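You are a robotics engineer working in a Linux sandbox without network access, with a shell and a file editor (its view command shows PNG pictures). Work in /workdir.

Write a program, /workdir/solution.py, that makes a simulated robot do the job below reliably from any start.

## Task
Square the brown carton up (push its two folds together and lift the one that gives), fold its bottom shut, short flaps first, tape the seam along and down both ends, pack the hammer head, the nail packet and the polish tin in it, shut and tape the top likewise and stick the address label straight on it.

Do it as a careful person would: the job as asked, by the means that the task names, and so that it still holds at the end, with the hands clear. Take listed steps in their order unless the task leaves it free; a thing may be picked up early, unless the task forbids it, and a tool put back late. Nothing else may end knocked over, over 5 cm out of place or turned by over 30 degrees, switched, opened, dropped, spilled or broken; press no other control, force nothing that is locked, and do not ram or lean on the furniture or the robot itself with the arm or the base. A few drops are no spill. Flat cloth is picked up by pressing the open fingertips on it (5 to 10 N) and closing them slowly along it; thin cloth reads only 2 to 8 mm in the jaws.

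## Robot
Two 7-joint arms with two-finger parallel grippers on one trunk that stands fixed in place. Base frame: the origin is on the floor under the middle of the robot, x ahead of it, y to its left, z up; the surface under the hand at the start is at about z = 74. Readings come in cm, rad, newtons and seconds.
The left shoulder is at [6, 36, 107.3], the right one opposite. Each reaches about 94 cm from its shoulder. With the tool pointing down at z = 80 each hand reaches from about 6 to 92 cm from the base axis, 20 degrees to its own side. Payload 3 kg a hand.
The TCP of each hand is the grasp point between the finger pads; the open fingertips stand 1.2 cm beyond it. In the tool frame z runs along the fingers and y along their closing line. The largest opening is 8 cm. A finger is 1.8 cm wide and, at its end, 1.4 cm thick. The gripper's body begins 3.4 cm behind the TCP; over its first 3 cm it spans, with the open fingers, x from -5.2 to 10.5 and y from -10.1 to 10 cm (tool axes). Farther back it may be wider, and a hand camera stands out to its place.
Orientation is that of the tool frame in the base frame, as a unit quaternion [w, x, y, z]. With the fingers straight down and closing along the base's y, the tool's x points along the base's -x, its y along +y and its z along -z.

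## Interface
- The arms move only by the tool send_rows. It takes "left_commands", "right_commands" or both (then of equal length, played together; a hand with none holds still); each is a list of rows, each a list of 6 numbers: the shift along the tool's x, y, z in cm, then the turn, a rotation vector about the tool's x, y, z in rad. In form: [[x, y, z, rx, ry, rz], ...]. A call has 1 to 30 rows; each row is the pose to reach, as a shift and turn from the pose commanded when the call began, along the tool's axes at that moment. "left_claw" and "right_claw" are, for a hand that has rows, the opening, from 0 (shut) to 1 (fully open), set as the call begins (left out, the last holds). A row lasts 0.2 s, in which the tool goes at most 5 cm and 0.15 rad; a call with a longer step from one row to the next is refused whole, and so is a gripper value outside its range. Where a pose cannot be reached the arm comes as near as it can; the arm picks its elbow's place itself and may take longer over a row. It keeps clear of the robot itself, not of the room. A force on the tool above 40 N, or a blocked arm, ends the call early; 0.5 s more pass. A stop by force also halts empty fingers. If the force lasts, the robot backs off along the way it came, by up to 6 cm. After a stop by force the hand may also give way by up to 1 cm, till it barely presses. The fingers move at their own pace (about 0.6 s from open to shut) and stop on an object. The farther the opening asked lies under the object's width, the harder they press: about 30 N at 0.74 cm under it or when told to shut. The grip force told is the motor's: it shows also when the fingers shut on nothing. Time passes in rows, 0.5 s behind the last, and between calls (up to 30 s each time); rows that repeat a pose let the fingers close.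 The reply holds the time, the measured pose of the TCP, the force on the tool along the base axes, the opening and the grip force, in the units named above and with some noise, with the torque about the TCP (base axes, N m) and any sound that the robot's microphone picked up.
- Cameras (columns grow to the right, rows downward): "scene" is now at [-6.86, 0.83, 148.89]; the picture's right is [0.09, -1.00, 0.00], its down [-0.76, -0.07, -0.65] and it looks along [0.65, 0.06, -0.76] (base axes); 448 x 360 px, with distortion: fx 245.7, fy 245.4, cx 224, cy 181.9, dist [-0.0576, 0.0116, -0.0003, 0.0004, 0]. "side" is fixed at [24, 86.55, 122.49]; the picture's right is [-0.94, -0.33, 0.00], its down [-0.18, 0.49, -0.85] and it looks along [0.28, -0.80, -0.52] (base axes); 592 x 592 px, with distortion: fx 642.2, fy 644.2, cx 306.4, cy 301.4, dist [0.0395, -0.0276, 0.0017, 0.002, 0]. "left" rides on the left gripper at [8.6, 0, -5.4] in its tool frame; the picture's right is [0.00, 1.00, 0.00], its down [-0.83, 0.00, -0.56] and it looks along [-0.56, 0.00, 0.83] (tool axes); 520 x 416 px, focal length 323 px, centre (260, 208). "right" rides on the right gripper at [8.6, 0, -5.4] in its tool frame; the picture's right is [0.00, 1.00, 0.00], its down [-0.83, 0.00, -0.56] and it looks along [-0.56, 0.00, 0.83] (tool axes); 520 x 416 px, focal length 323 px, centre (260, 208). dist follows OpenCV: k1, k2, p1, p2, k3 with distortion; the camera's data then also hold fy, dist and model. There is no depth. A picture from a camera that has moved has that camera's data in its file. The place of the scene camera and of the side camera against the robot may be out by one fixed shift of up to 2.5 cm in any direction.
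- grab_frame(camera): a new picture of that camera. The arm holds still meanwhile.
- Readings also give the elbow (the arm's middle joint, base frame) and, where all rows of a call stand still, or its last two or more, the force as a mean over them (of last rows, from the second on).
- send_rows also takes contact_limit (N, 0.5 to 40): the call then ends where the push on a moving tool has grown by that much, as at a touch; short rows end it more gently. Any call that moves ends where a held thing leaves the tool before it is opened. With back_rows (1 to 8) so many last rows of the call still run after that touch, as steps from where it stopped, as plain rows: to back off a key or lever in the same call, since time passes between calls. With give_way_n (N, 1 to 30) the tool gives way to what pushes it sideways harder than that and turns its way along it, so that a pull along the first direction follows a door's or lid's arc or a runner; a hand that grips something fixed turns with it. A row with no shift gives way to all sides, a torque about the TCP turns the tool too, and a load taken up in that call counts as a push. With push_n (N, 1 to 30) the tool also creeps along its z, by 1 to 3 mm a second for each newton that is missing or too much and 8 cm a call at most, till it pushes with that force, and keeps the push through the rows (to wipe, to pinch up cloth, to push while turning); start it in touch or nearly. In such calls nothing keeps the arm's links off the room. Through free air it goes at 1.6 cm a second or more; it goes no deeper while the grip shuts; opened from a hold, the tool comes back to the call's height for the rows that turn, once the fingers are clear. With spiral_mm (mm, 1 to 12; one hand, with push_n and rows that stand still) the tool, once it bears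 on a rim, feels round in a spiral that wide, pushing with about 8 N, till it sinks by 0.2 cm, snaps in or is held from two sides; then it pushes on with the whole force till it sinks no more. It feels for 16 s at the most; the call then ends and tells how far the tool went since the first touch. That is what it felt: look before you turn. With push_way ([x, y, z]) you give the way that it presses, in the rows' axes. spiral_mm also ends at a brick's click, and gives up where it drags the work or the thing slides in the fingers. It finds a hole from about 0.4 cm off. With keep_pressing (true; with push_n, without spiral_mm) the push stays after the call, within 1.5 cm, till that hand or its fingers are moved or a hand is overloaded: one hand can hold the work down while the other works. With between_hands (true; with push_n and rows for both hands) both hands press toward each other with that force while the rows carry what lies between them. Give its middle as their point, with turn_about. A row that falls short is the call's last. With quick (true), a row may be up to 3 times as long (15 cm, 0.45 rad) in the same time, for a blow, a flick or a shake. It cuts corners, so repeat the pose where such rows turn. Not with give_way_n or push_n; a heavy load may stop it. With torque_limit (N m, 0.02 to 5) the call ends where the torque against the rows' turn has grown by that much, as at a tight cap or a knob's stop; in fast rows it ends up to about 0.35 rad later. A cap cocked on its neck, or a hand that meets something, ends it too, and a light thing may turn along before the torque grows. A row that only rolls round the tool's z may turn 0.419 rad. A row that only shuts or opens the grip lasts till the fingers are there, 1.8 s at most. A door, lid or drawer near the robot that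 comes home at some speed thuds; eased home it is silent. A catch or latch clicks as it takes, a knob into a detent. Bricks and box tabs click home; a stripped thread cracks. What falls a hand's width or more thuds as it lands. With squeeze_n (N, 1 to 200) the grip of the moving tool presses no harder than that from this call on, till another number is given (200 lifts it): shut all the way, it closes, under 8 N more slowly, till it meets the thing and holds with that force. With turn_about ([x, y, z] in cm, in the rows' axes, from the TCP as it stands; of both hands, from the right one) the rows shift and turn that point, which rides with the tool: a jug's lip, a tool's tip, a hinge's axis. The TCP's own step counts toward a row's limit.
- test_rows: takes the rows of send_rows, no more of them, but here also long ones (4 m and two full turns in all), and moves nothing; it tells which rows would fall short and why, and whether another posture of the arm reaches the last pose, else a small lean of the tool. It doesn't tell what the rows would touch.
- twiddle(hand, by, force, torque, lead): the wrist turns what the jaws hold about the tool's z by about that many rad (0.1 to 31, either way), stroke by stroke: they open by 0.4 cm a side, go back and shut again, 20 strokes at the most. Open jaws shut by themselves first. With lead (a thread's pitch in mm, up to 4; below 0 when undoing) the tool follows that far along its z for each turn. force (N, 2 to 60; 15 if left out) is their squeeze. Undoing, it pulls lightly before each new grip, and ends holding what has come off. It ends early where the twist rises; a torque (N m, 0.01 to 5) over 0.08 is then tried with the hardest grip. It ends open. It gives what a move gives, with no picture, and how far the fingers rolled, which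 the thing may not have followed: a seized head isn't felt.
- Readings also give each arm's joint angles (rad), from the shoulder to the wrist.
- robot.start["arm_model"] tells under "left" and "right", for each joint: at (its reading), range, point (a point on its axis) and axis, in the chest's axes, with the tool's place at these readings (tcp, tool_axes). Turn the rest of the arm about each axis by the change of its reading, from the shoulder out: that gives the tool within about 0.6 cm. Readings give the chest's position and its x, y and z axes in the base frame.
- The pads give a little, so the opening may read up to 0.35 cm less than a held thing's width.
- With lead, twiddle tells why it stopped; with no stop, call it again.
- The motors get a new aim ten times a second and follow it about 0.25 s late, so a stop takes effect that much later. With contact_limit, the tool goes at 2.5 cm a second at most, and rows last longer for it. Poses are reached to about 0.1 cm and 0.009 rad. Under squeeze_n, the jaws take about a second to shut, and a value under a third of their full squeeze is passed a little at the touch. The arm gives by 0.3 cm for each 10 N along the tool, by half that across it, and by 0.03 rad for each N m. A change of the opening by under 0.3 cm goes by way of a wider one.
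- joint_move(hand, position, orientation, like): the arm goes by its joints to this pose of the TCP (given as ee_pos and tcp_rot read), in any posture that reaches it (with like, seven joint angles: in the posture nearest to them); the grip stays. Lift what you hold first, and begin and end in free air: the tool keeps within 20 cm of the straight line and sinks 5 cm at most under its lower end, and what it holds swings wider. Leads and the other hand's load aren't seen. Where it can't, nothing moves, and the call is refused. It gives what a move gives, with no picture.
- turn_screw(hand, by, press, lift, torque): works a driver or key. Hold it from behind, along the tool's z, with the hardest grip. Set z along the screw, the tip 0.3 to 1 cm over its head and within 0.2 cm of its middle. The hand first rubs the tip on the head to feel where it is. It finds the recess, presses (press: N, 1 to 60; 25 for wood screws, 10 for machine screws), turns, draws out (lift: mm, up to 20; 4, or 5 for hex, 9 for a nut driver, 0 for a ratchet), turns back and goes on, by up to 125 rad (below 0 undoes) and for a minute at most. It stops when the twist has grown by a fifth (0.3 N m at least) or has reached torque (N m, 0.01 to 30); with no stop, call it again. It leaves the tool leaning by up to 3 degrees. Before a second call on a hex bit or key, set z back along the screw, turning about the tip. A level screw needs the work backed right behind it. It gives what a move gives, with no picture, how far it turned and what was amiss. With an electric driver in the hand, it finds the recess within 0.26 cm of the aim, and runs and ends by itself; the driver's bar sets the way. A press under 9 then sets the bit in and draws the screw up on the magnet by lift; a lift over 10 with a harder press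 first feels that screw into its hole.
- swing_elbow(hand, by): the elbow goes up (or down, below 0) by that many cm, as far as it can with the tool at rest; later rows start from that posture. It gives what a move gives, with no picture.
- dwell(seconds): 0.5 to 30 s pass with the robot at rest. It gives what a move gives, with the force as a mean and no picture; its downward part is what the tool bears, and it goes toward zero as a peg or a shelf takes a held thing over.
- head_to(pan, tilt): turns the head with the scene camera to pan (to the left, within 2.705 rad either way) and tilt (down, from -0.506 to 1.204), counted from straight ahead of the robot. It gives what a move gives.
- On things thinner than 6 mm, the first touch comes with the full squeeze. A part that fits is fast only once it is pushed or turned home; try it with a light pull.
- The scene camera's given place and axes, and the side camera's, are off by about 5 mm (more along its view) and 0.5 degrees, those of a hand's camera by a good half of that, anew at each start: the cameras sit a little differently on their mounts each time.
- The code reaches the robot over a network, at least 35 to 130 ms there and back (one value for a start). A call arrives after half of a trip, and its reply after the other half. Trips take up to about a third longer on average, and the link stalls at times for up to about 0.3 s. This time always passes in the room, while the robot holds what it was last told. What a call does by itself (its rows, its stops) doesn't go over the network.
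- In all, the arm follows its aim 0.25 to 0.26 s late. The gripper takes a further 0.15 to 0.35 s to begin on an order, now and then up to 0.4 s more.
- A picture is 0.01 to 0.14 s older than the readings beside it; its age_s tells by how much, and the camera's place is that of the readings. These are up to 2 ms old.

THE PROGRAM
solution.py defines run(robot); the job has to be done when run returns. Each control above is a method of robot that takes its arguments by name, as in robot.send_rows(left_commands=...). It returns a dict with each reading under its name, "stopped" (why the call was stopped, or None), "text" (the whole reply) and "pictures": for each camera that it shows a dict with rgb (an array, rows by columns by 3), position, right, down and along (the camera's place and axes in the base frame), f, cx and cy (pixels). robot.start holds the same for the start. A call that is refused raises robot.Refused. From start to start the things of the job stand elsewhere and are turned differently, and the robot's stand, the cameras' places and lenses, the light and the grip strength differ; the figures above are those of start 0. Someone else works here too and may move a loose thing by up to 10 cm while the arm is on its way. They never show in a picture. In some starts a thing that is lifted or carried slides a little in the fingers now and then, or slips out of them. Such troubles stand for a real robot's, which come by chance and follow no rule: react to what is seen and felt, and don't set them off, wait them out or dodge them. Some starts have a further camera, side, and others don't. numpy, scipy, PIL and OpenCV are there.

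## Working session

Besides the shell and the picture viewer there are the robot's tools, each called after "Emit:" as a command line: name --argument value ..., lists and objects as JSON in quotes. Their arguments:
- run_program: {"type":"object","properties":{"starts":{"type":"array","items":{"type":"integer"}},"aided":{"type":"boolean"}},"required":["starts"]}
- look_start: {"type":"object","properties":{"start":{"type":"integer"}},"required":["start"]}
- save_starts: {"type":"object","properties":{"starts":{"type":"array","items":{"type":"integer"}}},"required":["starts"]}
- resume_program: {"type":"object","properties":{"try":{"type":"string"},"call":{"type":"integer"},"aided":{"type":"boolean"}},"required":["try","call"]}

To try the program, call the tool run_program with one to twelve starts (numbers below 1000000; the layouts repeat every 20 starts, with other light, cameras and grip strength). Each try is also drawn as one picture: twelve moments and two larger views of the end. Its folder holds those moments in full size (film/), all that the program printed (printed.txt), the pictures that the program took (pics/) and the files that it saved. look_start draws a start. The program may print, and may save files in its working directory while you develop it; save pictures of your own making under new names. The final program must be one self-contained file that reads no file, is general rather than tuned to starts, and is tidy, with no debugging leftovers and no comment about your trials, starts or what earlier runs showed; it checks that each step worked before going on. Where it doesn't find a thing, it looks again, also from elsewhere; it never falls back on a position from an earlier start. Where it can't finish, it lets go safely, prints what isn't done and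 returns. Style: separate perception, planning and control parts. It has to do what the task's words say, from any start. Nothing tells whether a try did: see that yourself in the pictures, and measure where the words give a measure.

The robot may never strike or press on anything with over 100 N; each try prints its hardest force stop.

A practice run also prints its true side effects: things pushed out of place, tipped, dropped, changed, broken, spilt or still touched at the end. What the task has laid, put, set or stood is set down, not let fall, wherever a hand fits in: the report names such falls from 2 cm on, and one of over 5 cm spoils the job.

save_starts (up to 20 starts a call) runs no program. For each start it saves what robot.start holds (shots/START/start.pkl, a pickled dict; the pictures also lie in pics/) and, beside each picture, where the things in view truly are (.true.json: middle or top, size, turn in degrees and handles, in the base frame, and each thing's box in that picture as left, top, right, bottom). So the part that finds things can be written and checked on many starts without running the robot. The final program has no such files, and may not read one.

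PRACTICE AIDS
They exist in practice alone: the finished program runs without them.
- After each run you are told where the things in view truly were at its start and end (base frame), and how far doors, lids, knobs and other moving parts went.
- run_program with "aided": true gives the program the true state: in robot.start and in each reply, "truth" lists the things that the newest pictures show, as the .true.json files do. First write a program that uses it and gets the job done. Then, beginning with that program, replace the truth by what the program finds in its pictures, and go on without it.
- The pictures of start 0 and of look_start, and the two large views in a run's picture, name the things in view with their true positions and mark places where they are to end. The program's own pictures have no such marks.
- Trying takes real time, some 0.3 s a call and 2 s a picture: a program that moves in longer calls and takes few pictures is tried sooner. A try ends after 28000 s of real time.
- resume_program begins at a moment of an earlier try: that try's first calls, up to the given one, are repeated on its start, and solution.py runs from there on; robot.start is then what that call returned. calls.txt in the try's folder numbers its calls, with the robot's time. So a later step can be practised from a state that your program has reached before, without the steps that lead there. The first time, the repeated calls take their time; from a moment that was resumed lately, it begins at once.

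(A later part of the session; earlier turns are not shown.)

```bash
cd /workdir; cat src/a_geometry.py src/b_models.py
```

```text
"""Square up, tape, fill, shut and label a carton with two arms.

Lengths are in cm, forces in N, and angles in degrees unless a name says otherwise. A pose is a pair
(position of the TCP, matrix whose columns are the tool's axes). The parts of this file are geometry,
models, perception, planning, control and the job itself.
"""
import contextlib
import itertools
from dataclasses import dataclass, replace

import cv2
import numpy as np
from scipy import optimize
from scipy.spatial import ConvexHull
from scipy.spatial.transform import Rotation

# ======================================================================================================
# Geometry
# ======================================================================================================

EX, EY, EZ = np.eye(3)
SIDE = {'left': 1, 'right': -1}
TIP_REACH = 1.2         # the fingertips stand this far beyond the TCP
TIP_HALF = 0.9          # half a finger's width
FINGER = 1.4            # a finger's thickness
FULL_OPENING = 8.0


def vec(*values):
    return np.array(values, float)


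def unit(v):
    return np.asarray(v, float) / np.linalg.norm(v, axis=-1, keepdims=True)


def sin(degrees):
    return np.sin(np.radians(degrees))


def cos(degrees):
    return np.cos(np.radians(degrees))


def bearing(v):
    return np.degrees(np.arctan2(v[1], v[0]))


def wrap(degrees, period=360.0):
    """The equivalent angle nearest to zero."""
    return (degrees + period / 2) % period - period / 2


def rot(axis, degrees):
    return Rotation.from_rotvec(np.radians(degrees) * np.asarray(axis, float)).as_matrix()


def rotation_between(first, second):
    """Rotation vector (rad), in the first orientation's axes, that leads to the second."""
    return Rotation.from_matrix(first.T @ second).as_rotvec()


def tool_axes(z, x):
    z = unit(z)
    x = unit(x - z * (x @ z))
    return np.column_stack([x, np.cross(z, x), z])


def upright(yaw=0.0):
    """Fingers straight down; at yaw 0 they close along y and the camera is on the robot's side."""
    return rot(EZ, yaw) @ tool_axes(-EZ, -EX)


def lean(toward, degrees, camera_ahead):
    """Fingers tilted from the vertical toward a level direction, closing across that direction."""
    x = toward * cos(degrees) + EZ * sin(degrees)
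    return tool_axes(toward * sin(degrees) - EZ * cos(degrees), x if camera_ahead else -x)


def tilt_and_yaw(axes):
    """The tilt (rotation vector, degrees) and the yaw for which axes = rot(tilt, 1) @ upright(yaw)."""
    across = np.cross(-EZ, axes[:, 2])
    size = np.linalg.norm(across)
    tilt = across / (size + 1e-12) * np.degrees(np.arctan2(size, -axes[2, 2]))
    return tilt, bearing(-rot(tilt, -1.0) @ axes[:, 0])


def tip_at(point, axes, edge=0.0, reach=TIP_REACH):
    """Pose that puts the fingertips' middle, or their edge at tool x = edge, at a point."""
    return np.asarray(point, float) - axes @ vec(edge, 0, reach), axes


def shifted(pose, by):
    return pose[0] + np.asarray(by, float), pose[1]


def between(first, second, share):
    turn = Rotation.from_rotvec(share * rotation_between(first[1], second[1])).as_matrix()
    return first[0] + (second[0] - first[0]) * share, first[1] @ turn


def steps_needed(first, second, step, swing):
    """The number of steps from one pose to another, if none is longer than a step (cm) or a swing (rad)."""
    distance, turn = np.linalg.norm(second[0] - first[0]), np.linalg.norm(rotation_between(first[1], second[1]))
    return int(np.ceil(max(distance / step, turn / swing) - 1e-6))


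def filled_in(way, step, swing):
    return way[:1] + [between(*pair, share) for pair in zip(way, way[1:])
                      for share in np.linspace(0, 1, 1 + steps_needed(*pair, step, swing))[1:]]


def together(*moments):
    """Each hand's list of poses, from moments that give a pose by hand."""
    return {hand: [moment[hand] for moment in moments] for hand in moments[0]}


@dataclass(frozen=True, eq=False)
class Frame:
    """A place and a turn about the vertical."""
    origin: np.ndarray
    yaw: float = 0.0

    @property
    def axes(self):
        c, s = cos(self.yaw), sin(self.yaw)
        return np.array([[c, -s, 0], [s, c, 0], [0, 0, 1]])

    def to_base(self, points):
        return self.origin + np.asarray(points, float) @ self.axes.T

    def to_local(self, points):
        return (np.asarray(points, float) - self.origin) @ self.axes

    def pose(self, local):
        return self.to_base(local[0]), self.axes @ local[1]

    def local_pose(self, pose):
        return self.to_local(pose[0]), self.axes.T @ pose[1]

    def place(self, parts):
        return [self.to_base(part) for part in parts]

    def moved(self, by=(0, 0, 0), turn=0.0):
        return Frame(self.to_base(by), self.yaw + turn)

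    def toward(self, other, share):
        return Frame(self.origin + (other.origin - self.origin) * share, self.yaw + (other.yaw - self.yaw) * share)

    def nearest_turn(self, other, period):
        """This frame, turned by whole periods to come nearest to another."""
        return Frame(self.origin, other.yaw + wrap(self.yaw - other.yaw, period))

    def gap(self, other):
        return np.linalg.norm((other.origin - self.origin)[:2])


BASE = Frame(np.zeros(3))


# ======================================================================================================
# Models: a part is the corners of a convex solid, in a frame that stands on the table under its thing
# ======================================================================================================

TABLE_HEIGHT = 74.0
SHOULDER = {hand: vec(6, 36 * side, 107.3) for hand, side in SIDE.items()}
CAMERA_AT, CAMERA_TILT = vec(8.6, 0, -5.4), 34.2


def box(xs, ys, zs):
    return np.array(list(itertools.product(xs, ys, zs)), float)


def prism(outline, zs):
    return np.array([(x, y, z) for x, y in outline for z in zs], float)


def cylinder(x, y, radius, zs):
    return prism([(x + radius * cos(a), y + radius * sin(a)) for a in range(0, 360, 15)], zs)


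PEDESTALS = [cylinder(*shoulder[:2], 14, (TABLE_HEIGHT, shoulder[2] + 15)) for shoulder in SHOULDER.values()]


def hand_boxes(opening):
    """Fingers, body, motor, camera and wrist, in the tool frame."""
    inner = opening / 2
    fingers = [box((-TIP_HALF, TIP_HALF), (side * inner, side * (inner + thickness)), zs)
               for side in (1, -1) for thickness, zs in ((FINGER, (-1, TIP_REACH)), (2.9, (-3.4, -1)))]
    return fingers + [box((-2.7, 2.7), (-10.2, 10.2), (-10, -3.4)), box((-5.2, -2.7), (-1.7, 1.7), (-7.8, -4.2)),
                      box((7.5, 11.2), (-2.2, 2.2), (-8, -4.7)), box((-4.2, 4.2), (-4.2, 4.2), (-20, -10.5))]


def hand_parts(pose, opening):
    return [pose[0] + part @ pose[1].T for part in hand_boxes(opening)]


class Arm:
    """Foretells the joints of an arm, which follow the tool with the least turning, for many cases at once."""

    EASY = vec(0.0, -0.3, 0.0, 2.3, 0.0, 1.05, -0.7)
    LEVER = 30.0            # cm that a radian of the tool's turn counts for
    STRETCHED = 0.8         # rad of the elbow, below which the arm is too straight to be guided well
    WRIST_RADIUS = 6.0

    def __init__(self, model, chest):
        self.rest, self.range = vec(*model['at']), np.array(model['range'])
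        self.range[3, 0] = self.STRETCHED
        self.points, self.axes = np.array(model['point']) + chest, unit(model['axis'])
        self.tool = vec(*model['tcp']) + chest, np.array(model['tool_axes']).T

    def rehearse(self, frames, way):
        """For a way given in each of some frames: the least room (rad) that the joints keep, and the wrist's places."""
        origins, turns = np.array([frame.origin for frame in frames]), np.array([frame.axes for frame in frames])
        heading = bearing((origins + turns @ way[0][0] - self.points[0]).T)
        yaw = tilt_and_yaw(way[0][1])[1] + np.array([frame.yaw for frame in frames])
        joints = np.tile(self.EASY, (len(frames), 1))
        joints[:, [0, 6]] = np.radians([heading, heading - yaw]).T * self.axes[0, 2]
        joints[:, 6] = self.EASY[6] + wrap(joints[:, 6] - self.EASY[6], 2 * np.pi)
        room, wrists = np.full(len(frames), np.inf), []
        for position, axes in filled_in(way, 4.0, 0.15):
            joints, wrist, arrived = self._follow(joints, origins + turns @ position, turns @ axes, 8 if wrists else 30)
            free = np.minimum(joints - self.range[:, 0], self.range[:, 1] - joints).min(axis=1)
            room = np.minimum(room, np.where(arrived, free, -1.0))
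            wrists.append(wrist)
        return room, np.array(wrists)

    def _follow(self, joints, positions, axes, steps):
        """The joints and the wrist after some steps toward poses, and whether the tool is there."""
        joints, wrist, away = joints.copy(), np.zeros((len(joints), 3)), np.ones(len(joints), bool)
        while steps and away.any():
            position, turn, jacobian, wrist[away] = self._chain(joints[away])
            twist = Rotation.from_matrix(axes[away] @ turn.transpose(0, 2, 1)).as_rotvec()
            error = np.hstack([positions[away] - position, self.LEVER * twist])
            pull = np.linalg.solve(jacobian @ jacobian.transpose(0, 2, 1) + 2 * np.eye(6), error[:, :, None])
            change = (jacobian.transpose(0, 2, 1) @ pull)[:, :, 0]
            joints[away] += change * 0.2 / np.maximum(np.abs(change).max(axis=1, keepdims=True), 0.2)
            away[away] = np.linalg.norm(error, axis=1) > 0.25
            steps -= 1
        return joints, wrist, ~away

    def _chain(self, joints):
        """The TCP, the tool's axes, the Jacobian and the wrist."""
        turn, shift, points, axes = np.tile(np.eye(3), (len(joints), 1, 1)), 0, [], []
        for point, axis, angles in zip(self.points, self.axes, (joints - self.rest).T):
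            points.append(turn @ point + shift)
            axes.append(turn @ axis)
            turn = turn @ Rotation.from_rotvec(angles[:, None] * axis).as_matrix()
            shift = points[-1] - turn @ point
        position, axes = turn @ self.tool[0] + shift, np.stack(axes, axis=2)
        levers = np.cross(axes, position[:, :, None] - np.stack(points, axis=2), axis=1)
        return position, turn @ self.tool[1], np.concatenate([levers, self.LEVER * axes], axis=1), points[5]


@dataclass(frozen=True, eq=False)
class Thing:
    name: str
    colour: str
    parts: tuple            # the parts that show this colour
    period: int             # the turn after which it looks the same
    others: tuple = ()

    @property
    def bulk(self):
        return self.parts + self.others

    @property
    def size(self):
        return np.vstack(self.parts).max(axis=0) - np.vstack(self.parts).min(axis=0) * (1, 1, 0)


HAMMER = Thing('hammer head', 'grey', (prism([(-4.75, -1.5), (1.4, -1.5), (4.75, -0.35), (4.75, 0.35), (1.4, 1.5), (-4.75, 1.5)], (0, 3)),), 360)
PACKET = Thing('nail packet', 'blue', (box((-4, 4), (-2.25, 2.25), (0, 2.8)),), 180)
TIN = Thing('polish tin', 'red', (cylinder(0, 0, 2.7, (0, 3.2)),), 1)
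GUN = Thing('tape gun', 'red', (box((-15.3, -2.5), (-2.75, -0.65), (1.8, 4.3)), cylinder(3.7, 0.95, 3.65, (5.2, 5.55))), 360,
            (cylinder(3.7, 0.95, 5.35, (0.5, 5.5)), box((-3.5, 8.5), (-3.5, 2.5), (0, 0.5)), box((8.5, 15.4), (-6.3, -1.0), (0, 5.8))))


def tumbled_gun(roll, pitch):
    """The gun as it may lie after a fall, with the middle of its tape over the origin."""
    handle, hub, tape, plate, nose = (part @ (rot(EY, -pitch) @ rot(EX, roll)).T for part in GUN.bulk)
    origin = vec(*tape.mean(axis=0)[:2], np.vstack([handle, hub, tape])[:, 2].min())
    return replace(GUN, parts=(handle - origin, tape - origin), others=(plate - origin, nose - origin))


FLIPPED, ON_TAPE, ON_ROLLER = tumbled_gun(180, 3.5), tumbled_gun(-90, 21), tumbled_gun(90, 7)
FALLEN = (FLIPPED, ON_TAPE, ON_ROLLER)
FEEDER = Thing('label feeder', 'grey', (box((-5.3, 5.7), (-5.9, 5.9), (0, 7.4)),), 90, (box((-8.4, -5), (-4, 4), (6.8, 7.5)),))
LABEL = Thing('address label', 'white', (box((-4.55, 4.55), (-2.9, 2.9), (0, 0.01)),), 180)
LEAFLET = Thing('leaflet', 'white', (np.array([(x, y, z) for x, z in ((0, 0.5), (16, 28.5), (20, 0)) for y in (-20.6, 20.6)]),), 360)
ITEMS = (HAMMER, PACKET, TIN)

FEEDER_TOP, LABEL_ON_FEEDER = 7.5, -3.75
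GUN_HANDLE = 2.2
# The hand leans back until its camera lies on the handle, since the gun would sag that far in a weak grip.
GUN_GRIP = vec(-4.0, -1.7, 2.15), rot(EY, -13.5) @ upright()
FLIPPED_GRIP = vec(-16.6, 2.65, 2.0), upright()
ROLLER, ROLLER_RADIUS = vec(14.15, -5.05, 2.9), 1.2

# The carton. Flat or lying, its frame has x along the folds, the bottom toward -x and the short upper panel toward +y.
# Standing, x runs along the seam. A flap's angle is 0 in line with its wall and 90 when shut.
LENGTH, WIDTH, FLAP, CARD = 20.0, 14.0, 7.0, 0.35
END, FLANK = LENGTH / 2 + CARD, WIDTH / 2 + CARD
TUBE_HALF, FLAT_HALF = 11.6, (LENGTH + WIDTH) / 2
FLAT = Thing('brown carton', 'card', (box((-TUBE_HALF, TUBE_HALF), (-3, FLAT_HALF), (0, 0.35)),
                                      box((-TUBE_HALF, TUBE_HALF), (-FLAT_HALF, 3), (0.9, 1.25)),
                                      box((-11.2, 11.2), (-FLAT_HALF, FLAT_HALF), (0.2, 0.9))), 180)


OPEN, SPREAD, AJAR, SHUT = (0, 0, 0), (-95, -95, 0), (50, 50, 88), (90, 90, 90)
LYING_STATES = ((4,), (30,), (60,), (84,))


@dataclass(frozen=True)
class Stance:
    """Heights on the standing carton."""
    middle: float
    short_hinge: float
    long_hinge: float
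    top: float


BOTTOM_UP, UPRIGHT = (Stance(middle, middle + 4.22, middle + 4.62, middle + 4.75) for middle in (TUBE_HALF, 4.75))


def flap_axes(outward, angle):
    """Direction from a flap's hinge to its edge, and the normal of its outer face."""
    return EZ * cos(angle) - outward * sin(angle), outward * cos(angle) + EZ * sin(angle)


@dataclass(frozen=True, eq=False)
class Carton:
    """The opened carton: lying (no stance; bends = angle of its walls) or standing (bends = left, right, short flaps)."""
    frame: Frame
    bends: tuple
    stance: Stance = None

    @property
    def bulk(self):
        """Lying, the carton counts as one solid; standing, as its walls and the flaps on top of them."""
        if self.stance is None:
            run, rise = WIDTH * cos(self.bends[0]) / 2, WIDTH * sin(self.bends[0]) + 0.7
            return self.frame.place([np.vstack([box((-11.4, 11.4), (shift - 10.25, shift + 10.25), (z,)) for shift, z in ((run, 0), (-run, rise))])])
        boards = []
        for outward, apart, span, hinge, bend in (
                *[(side * EY, WIDTH, LENGTH, self.stance.long_hinge, bend) for side, bend in zip((1, -1), self.bends)],
                *[(side * EX, LENGTH, WIDTH - CARD, self.stance.short_hinge, self.bends[2]) for side in (1, -1)]):
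            for angle, reach, extra in ((0, -hinge, CARD), (bend, FLAP, 0)):
                along, normal = flap_axes(outward, angle)
                corners = box((0, reach), (0, CARD), (-span / 2 - extra, span / 2 + extra)) @ np.array([along, normal, np.cross(EZ, outward)])
                boards.append(corners + outward * apart / 2 + EZ * hinge)
        return self.frame.place(boards)
```

```bash
cd /workdir; cat src/c_perception.py
```

```text
# ======================================================================================================
# Perception
# ======================================================================================================

@dataclass(frozen=True)
class View:
    """A hand camera's picture with the camera's place; the columns of axes are its right, down and along."""
    hand: str
    rgb: np.ndarray
    position: np.ndarray
    axes: np.ndarray
    focal: float
    centre: np.ndarray
    tint: np.ndarray = None     # log of red/green, green/blue and brightness, each against the table's
    valid: np.ndarray = None    # pixels that the fingers do not hide

    @staticmethod
    def of(hand, picture):
        axes = np.column_stack([picture[name] for name in ('right', 'down', 'along')])
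        return View(hand, picture['rgb'], vec(*picture['position']), Rotation.from_matrix(axes).as_matrix(),
                    picture['f'], vec(picture['cx'], picture['cy']) - 0.5)

    def remounted(self, mount):
        """The view with its camera shifted (cm) and turned (degrees) in its own axes."""
        return replace(self, position=self.position + self.axes @ mount[:3], axes=self.axes @ rot(mount[3:], 1.0))

    def project(self, points):
        local = (points - self.position) @ self.axes
        return self.centre + self.focal * local[..., :2] / np.maximum(local[..., 2:], 1.0)

    def rays(self, pixels):
        return unit(np.column_stack([(pixels - self.centre) / self.focal, np.ones(len(pixels))]) @ self.axes.T)

    def sample(self, image, points):
        """Values of an image where points (rows by columns by 3) are seen; zero outside the picture."""
        pixels = self.project(points).astype(np.float32)
        return cv2.remap(image.astype(np.float32), pixels[..., 0], pixels[..., 1], cv2.INTER_LINEAR)


def finger_free(shape):
    """Mask of the pixels that the open fingers leave free."""
    rows, columns = np.indices(shape[:2]) / vec(*shape[:2])[:, None, None]
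    return ((rows < 0.66) | (np.abs(columns - 0.5) < 0.19)).astype(np.float32)


def calibrate_mounts(views, table):
    """Shift and turn of each hand's camera on its mount, such that features seen twice line up."""
    sift = cv2.SIFT_create(nfeatures=1500, contrastThreshold=0.012)
    features = [sift.detectAndCompute(cv2.cvtColor(view.rgb, cv2.COLOR_RGB2GRAY), finger_free(view.rgb.shape).astype(np.uint8))
                for view in views]
    pairs = []
    for (i, (points_i, marks_i)), (j, (points_j, marks_j)) in itertools.combinations(enumerate(features), 2):
        if min(len(points_i), len(points_j)) < 2:
            continue
        matches = [m for m, second in cv2.BFMatcher().knnMatch(marks_i, marks_j, k=2) if m.distance < 0.8 * second.distance]
        if matches:
            pairs.append((i, j, np.array([points_i[m.queryIdx].pt for m in matches]) - 0.25,
                          np.array([points_j[m.trainIdx].pt for m in matches]) - 0.25))

    def misses(mounts):
        """For each match, by how much its two rays miss each other and at what height."""
        moved = [view.remounted(mounts[:6] if view.hand == 'left' else mounts[6:]) for view in views]
        gaps, heights = [], []
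        for i, j, pixels_i, pixels_j in pairs:
            first, second, offset = moved[i].rays(pixels_i), moved[j].rays(pixels_j), moved[j].position - moved[i].position
            normal = np.cross(first, second)
            size = np.linalg.norm(normal, axis=1) + 1e-9
            gaps.append(normal @ offset / size)
            heights.append(moved[i].position[2] + first[:, 2] * np.sum(np.cross(offset, second) * normal, axis=1) / size ** 2)
        return np.concatenate(gaps), np.concatenate(heights) - table

    mounts = np.zeros(12)
    if pairs:
        gaps, heights = misses(mounts)
        good = (np.abs(gaps) < 1.5) & (heights > -2.5) & (heights < 30)
        for scale in (0.3, 0.1, 0.05):
            mounts = optimize.least_squares(lambda m: np.r_[misses(m)[0][good], 0.15 * m], mounts, loss='cauchy', f_scale=scale).x
    return {'left': mounts[:6], 'right': mounts[6:]}


def log_colours(rgb):
    red, green, blue = np.log(cv2.GaussianBlur(rgb.astype(np.float32), (0, 0), 1.0) + 6).transpose(2, 0, 1)
    return np.dstack([red - green, green - blue, (red + green + blue) / 3])


def table_colour(views, table):
    """Log colour of the bare table: of the brown that one camera's views show there, the part that is less yellow than card."""
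    ahead = np.dstack([*np.meshgrid(np.arange(45.0, 65), np.arange(-50.0, 60)), np.full((110, 20), table)])
    colours = np.vstack([view.sample(log_colours(view.rgb), ahead)[view.sample(finger_free(view.rgb.shape), ahead) > 0.99]
                         for view in views])
    brown = colours[np.abs(colours[:, 0] - np.median(colours[:, 0])) < 0.07]
    return np.median(brown[np.abs(brown[:, 1] - np.percentile(brown[:, 1], 20)) < 0.04], axis=0)


class Cameras:
    """Knows how the hand cameras sit on their mounts and how the table looks to each."""

    def __init__(self, views, table):
        self.mounts = calibrate_mounts(views, table)
        self.table_colour = {hand: table_colour([view for view in views if view.hand == hand], table) for hand in SIDE}

    def develop(self, view):
        return replace(view.remounted(self.mounts[view.hand]), valid=finger_free(view.rgb.shape),
                       tint=log_colours(view.rgb) - self.table_colour[view.hand])


def ramp(values, against, certain):
    """Evidence that goes from -1 at one value to 1 at the other."""
    return np.clip(2 * (values - against) / (certain - against) - 1, -1, 1)


def evidence(view, colour):
    """How much each pixel speaks for a colour, from -1 to 1."""
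    redness, yellowness, lightness = view.tint.transpose(2, 0, 1)
    warmth = redness + yellowness
    grey = ramp(warmth, -0.06, -0.25)
    if colour == 'blue':
        values = np.minimum(grey, cv2.dilate(ramp(warmth, -0.56, -0.72), np.ones((61, 61))))
    elif colour == 'white':
        values = cv2.morphologyEx(np.minimum(grey, ramp(lightness, 0.0, 0.5)), cv2.MORPH_CLOSE, np.ones((9, 9)))
    else:
        values = {'grey': grey, 'wood': np.minimum(-grey, ramp(lightness, -1.2, -0.8)),
                  'red': ramp(redness - yellowness, 0.15, 0.45), 'card': ramp(yellowness, 0.015, 0.08),
                  'any': ramp(np.hypot(redness, yellowness), 0.06, 0.18)}[colour]
    return cv2.GaussianBlur(values.astype(np.float32), (0, 0), 1.2)


def fill_parts(shape, outlines):
    """Mask of the convex hulls of some sets of pixels."""
    mask = np.zeros(shape, np.uint8)
    for pixels in outlines:
        cv2.fillConvexPoly(mask, cv2.convexHull(np.rint(16 * np.clip(pixels, -2000, 2500)).astype(np.int32)), 1, shift=4)
    return mask


def silhouette(view, parts):
    return fill_parts(view.rgb.shape[:2], [view.project(part) for part in parts])


CELL = 0.5
PLAN = np.dstack(np.meshgrid(np.arange(10, 115, CELL), np.arange(-70, 85, CELL)))


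def within(frame, reach):
    """The plan's cells near a frame."""
    return np.linalg.norm(PLAN - frame.origin[:2], axis=2) < reach


def on_table(table):
    """The plan's cells well inside the table's outline."""
    return cv2.erode(fill_parts(PLAN.shape[:2], [(table[:, 0] - PLAN[0, 0]) / CELL]), np.ones((9, 9))) > 0


def climb(score, guess, steps):
    """The parameters, from a guess on, at which a score is highest."""
    simplex = guess + np.vstack([np.zeros(len(guess)), np.diag(steps)])
    return optimize.minimize(lambda p: -score(p), guess, method='Nelder-Mead',
                             options={'initial_simplex': simplex, 'xatol': 0.02, 'fatol': np.inf, 'maxfev': 50 * len(guess)}).x


class Search:
    """Looks for a shape of one colour in some views, disregarding what other, known parts cover."""

    def __init__(self, views, colour, known=()):
        self.views = views
        self.weights = [view.valid * (1 - cv2.dilate(silhouette(view, known), np.ones((5, 5)))) for view in views]
        self.maps = [evidence(view, colour) * weight for view, weight in zip(views, self.weights)]

    def at(self, points):
        """The evidence at points (rows by columns by 3); zero where no view shows them."""
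        total = sum(view.sample(values, points) for view, values in zip(self.views, self.maps))
        return total / (0.3 + sum(view.sample(weight, points) for view, weight in zip(self.views, self.weights)))

    def plan(self, height):
        return self.at(np.dstack([PLAN, np.full(PLAN.shape[:2], height)])).astype(np.float32)

    def spots(self, parts, height, yaws, allowed):
        """For each yaw, the (x, y, yaw) among the allowed cells at which the parts' footprint stands out most at a height, and by how much."""
        plan = self.plan(height)
        reach = int(np.linalg.norm(np.vstack(parts)[:, :2], axis=1).max() / CELL) + 5
        for yaw in yaws:
            inside = fill_parts((2 * reach + 1,) * 2, [(part @ rot(EZ, yaw).T)[:, :2] / CELL + reach for part in parts]).astype(np.float32)
            around = cv2.dilate(inside, np.ones((9, 9))) - inside
            response = np.where(allowed, cv2.filter2D(plan, -1, inside / inside.sum() - around / around.sum()), -9)
            yield vec(*PLAN[np.unravel_index(response.argmax(), response.shape)], yaw), response.max()

    def score(self, parts):
        return sum(np.vdot(silhouette(view, parts), values) for view, values in zip(self.views, self.maps))

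    def fit(self, model, guess, steps):
        """The parameters, from a guess on, at which a model's silhouette covers the most evidence."""
        for share in (1.0, 0.4, 0.15):
            guess = climb(lambda p: self.score(model(p)), guess, share * vec(*steps))
        return guess

    def contrast(self, parts):
        """Mean evidence inside the silhouette less that around it: near 2 for a perfect match."""
        sums = np.zeros((2, 2))
        for view, values, weight in zip(self.views, self.maps, self.weights):
            inside = silhouette(view, parts)
            for k, mask in enumerate((inside, cv2.dilate(inside, np.ones((21, 21))) - inside)):
                sums[k] += np.vdot(mask, values), np.vdot(mask, weight)
        inside, around = sums[:, 0] / (sums[:, 1] + 100)
        return inside - around


BOX_EDGES = np.array([(k, k | bit) for k in range(8) for bit in (1, 2, 4) if not k & bit])


def edge_pieces(boxes):
    """The first and the second ends of short pieces of some boxes' edges."""
    ends, shares = np.array(boxes)[:, BOX_EDGES].reshape(-1, 1, 2, 3), np.linspace(0.04, 0.96, 11)[:, None]
    points = ends[:, :, 0] + shares * (ends[:, :, 1] - ends[:, :, 0])
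    return np.stack([points[:, :-1], points[:, 1:]]).reshape(2, -1, 3)


def hidden(points, eye, boxes):
    """Which points some boxes hide from an eye."""
    covered = np.zeros(len(points), bool)
    for corners in boxes:
        inverse = np.linalg.inv(corners[[4, 2, 1]] - corners[0])
        crossings = (vec(0.01, 0.99)[:, None, None] - (eye - corners[0]) @ inverse) / ((points - eye) @ inverse + 1e-9)
        covered |= crossings.min(axis=0).max(axis=1) < np.minimum(crossings.max(axis=0).min(axis=1), 1)
    return covered


class Edges:
    """Tells how well the edges of some boxes, near a first place, lie on steps of brightness in views blurred by some pixels."""

    def __init__(self, views, boxes, known, blur):
        middles = edge_pieces(boxes).mean(axis=0)
        self.views = views
        self.slopes = [17 * np.hypot(blur, 1) * np.dstack(np.gradient(cv2.GaussianBlur(view.tint @ (0, -1, 1), (0, 0), blur))) for view in views]
        self.seen = [(view.sample(view.valid, middles[None])[0] > 0.99) & ~hidden(middles, view.position, [*boxes, *known]) for view in views]

    def score(self, boxes):
        """The share of the visible edges' length that shows."""
        pieces, shown, total = edge_pieces(boxes), 0, 1
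        for view, slopes, seen in zip(self.views, self.slopes, self.seen):
            if seen.any():
                runs, slope = np.subtract(*view.project(pieces[:, seen])), view.sample(slopes, pieces[:, seen].mean(axis=0)[None])[0]
                lengths = np.linalg.norm(runs, axis=1) + 1e-6
                shown += lengths @ np.tanh(np.abs((slope * runs) @ (1, -1)) / lengths)
                total += lengths.sum()
        return shown / total


GOOD_CONTRAST, GOOD_CARTON = 0.95, 0.65


def level_frame(parameters, level):
    return Frame(vec(*parameters[:2], level), wrap(parameters[2]))


def find_thing(thing, views, level, known, allowed):
    """The frame of a thing that stands on a level among the allowed cells, or None."""
    def model(parameters):
        return level_frame(parameters, level).place(thing.parts)

    def promise(parameters, response):
        return search.score(model(parameters)) * max(search.contrast(model(parameters)), 0.01) * max(response, 0.01)

    search = Search(views, thing.colour, known)
    height, yaws = (0, range(-30, 31, 10)) if thing is LEAFLET else (thing.size[2], range(0, thing.period, 8))
    guess, _ = max(search.spots(thing.parts, level + height, yaws, allowed), key=lambda spot: promise(*spot))
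    found = search.fit(model, guess, (1, 1, 5))
    frame = level_frame(found, level)
    return frame if search.contrast(model(found)) > GOOD_CONTRAST and np.any(allowed & within(frame, CELL)) else None


def find_table(views, level):
    """Outline (x, y) of the part of the table that the views show."""
    wood = cv2.morphologyEx((Search(views, 'wood').plan(level) > 0.4).astype(np.uint8), cv2.MORPH_OPEN, np.ones((7, 7)))
    _, patches, stats, _ = cv2.connectedComponentsWithStats(wood)
    largest = (patches == 1 + stats[1:, cv2.CC_STAT_AREA].argmax()).astype(np.uint8)
    without_overhangs = cv2.morphologyEx(largest, cv2.MORPH_OPEN, np.ones((41, 1)))
    return cv2.convexHull(PLAN[without_overhangs > 0].astype(np.float32))


def find_feeder(views, level, known, allowed):
    """The feeder's frame, with x along its label and away from the label's free end, or None."""
    body = find_thing(FEEDER, views, level, known, allowed)
    label = body and find_thing(LABEL, views, level + FEEDER_TOP, (), within(body, 6))
    if not label:
        return None
    yaw = label.yaw if label.to_local(body.origin)[0] > 0 else wrap(label.yaw + 180)
    return Frame(label.origin, yaw).moved((-LABEL_ON_FEEDER, 0, -FEEDER_TOP))


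def find_dropped_gun(postures, views, level, known, table):
    """In which of some postures the gun lies, and its frame, or None. Its red handle tells where it is, and its outline the rest."""
    views = [replace(view, valid=view.valid * silhouette(view, [prism(table[:, 0], (level, level + 3))])) for view in views]
    red, outline = Search(views, 'red', known), Search(views, 'any', known)

    def score(posture, parameters):
        parts = level_frame(parameters, level).place(posture.bulk)
        return red.score(parts[:1]) + outline.score(parts)

    def fit(posture, handle):
        guess = vec(*handle.to_base(-posture.parts[0].mean(axis=0))[:2], handle.yaw)
        return posture, climb(lambda p: score(posture, p), guess, (1, 1, 5))

    spots = red.spots([GUN.parts[0] - GUN.parts[0].mean(axis=0)], level + 3, range(0, 180, 6), True)
    handle = level_frame(max(spots, key=lambda spot: spot[1])[0], level)
    fits = [fit(posture, handle.moved(turn=turn)) for posture in postures for turn in (0, 180)]
    find_dropped_gun.scores = [round(score(*f)) for f in fits]
    posture, found = max(fits, key=lambda fitted: score(*fitted))
    frame = level_frame(found, level)
    find_dropped_gun.contrast = red.contrast(frame.place(posture.parts[:1])), outline.contrast(frame.place(posture.bulk))
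    return (posture, frame) if red.contrast(frame.place(posture.parts[:1])) > GOOD_CONTRAST else None


def find_flat(views, level, known, allowed, last=None):
    """The flat carton's frame, or None. Its last frame, or else the slots between its upper flaps, tell its ends apart."""
    frame = find_thing(FLAT, views, level, known, allowed)
    if frame is None:
        return None

    def slot_darkness(candidate):
        strips = candidate.to_base(box(np.r_[-10.5:-5.4:0.5, 5.5:10.6:0.5], np.arange(1.5, 4.6, 0.15), (1.0,)).reshape(22, -1, 3))
        seen = [view.sample(view.tint[..., 2], strips).mean(axis=0) for view in views if view.sample(view.valid, strips).min() > 0.99]
        return np.mean([np.median(profile) - profile.min() for profile in seen]) if seen else 0.0

    frame = frame.nearest_turn(last, 180) if last else max((frame, Frame(frame.origin, wrap(frame.yaw + 180))), key=slot_darkness)
    search = Search(views, FLAT.colour, known)
    return level_frame(search.fit(lambda p: level_frame(p, level).place(FLAT.parts), vec(*frame.origin[:2], frame.yaw), (0.4, 0.4, 2)), level)


def fit_carton(views, guess, known):
    """The opened carton near a guess, and how well it fits. Its colour tells roughly where it is, and its edges exactly."""
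    search, loose = Search(views, 'card', known), () if guess.bends == SHUT else guess.bends

    def carton(parameters):
        return replace(guess, frame=level_frame(parameters, guess.frame.origin[2]), bends=tuple(parameters[3:]) or guess.bends)

    def sharpened(parameters):
        def merit(p):
            return edges.score(carton(p).bulk) - 0.0015 * np.abs(p[3:] - loose).sum()

        for blur in (5, 2.5, 1):
            edges = Edges(views, carton(parameters).bulk, known, blur)
            parameters = climb(merit, parameters, blur * np.r_[0.15, 0.15, 0.7, [3] * len(loose)])
        return merit(parameters), carton(parameters)

    place = vec(*guess.frame.origin[:2], guess.frame.yaw)
    rough = np.r_[search.fit(lambda p: carton(p).bulk, place, (3, 3, 8)), loose]
    starts = np.r_[place, loose], rough, search.fit(lambda p: carton(p).bulk, rough, (0.7, 0.7, 3) + (15,) * len(loose))
    merit, found = max(map(sharpened, starts), key=lambda fit: fit[0])
    return merit + 0.15 * search.contrast(found.bulk), found


def has_lid(views, carton):
    """Whether the top of a standing carton is bright all over, with no sight of the shade inside."""
    top = carton.frame.to_base(box(range(-7, 8), range(-4, 5), (carton.stance.top,))[None])
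    return all(np.percentile(view.sample(view.tint[..., 2], top), 10) > -0.4 for view in views[:2])


def find_carton(views, guesses, known):
    """The opened carton in whichever of some states fits best, or None; in doubt, the first state."""
    def likelihood(fit):
        lid = 0 if fit[1].bends != SHUT else 1 if has_lid(views, fit[1]) else -1
        return fit[0] + 0.03 * (fit is fits[0]) + 0.2 * lid

    fits = [fit_carton(views, guess, known) for guess in guesses]
    merit, found = max(fits, key=likelihood)
    return found if merit > GOOD_CARTON else None


def coloured_area(views, colour, frame, half_length, half_width):
    """The area (square cm) that shows a colour in a level rectangle around a frame."""
    xs, ys = (np.arange(-half, half + 0.1, CELL) for half in (half_length, half_width))
    return CELL ** 2 * np.sum(Search(views, colour).at(frame.to_base(box(xs, ys, (0,)).reshape(len(xs), -1, 3))) > 0.3)


def shows_tape(view, middle, across):
    """At which of some points on a strip's middle line a view shows it unlike the card on both sides: redder, or glaring."""
    points = middle[:, None] + np.outer((-1.5, -0.8, 0.8, 1.5, -4.2, -3.4, 3.4, 4.2), across)
    tints = view.sample(view.tint, points)
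    unlike = tints[:, :4].mean(axis=1) - tints[:, 4:].mean(axis=1)
    return (view.sample(view.valid, points).min(axis=1) > 0.99) & (np.linalg.norm(unlike, axis=1) > 0.07) & (unlike[:, 0] > -0.02)


def taped_share(views, carton, end):
    """The share of the seam (0), or of its leg down the far (1) or the near (-1) end, that is seen to be taped."""
    frame, top = carton.frame, carton.stance.top
    strip = box((end * END,), (0,), top - np.arange(0.5, 3.9, 0.25)) if end else box(np.arange(-9.5, 9.6, 0.5), (0,), (top,))
    return np.any([shows_tape(view, frame.to_base(strip), frame.axes[:, 1]) for view in views], axis=0).mean()
```

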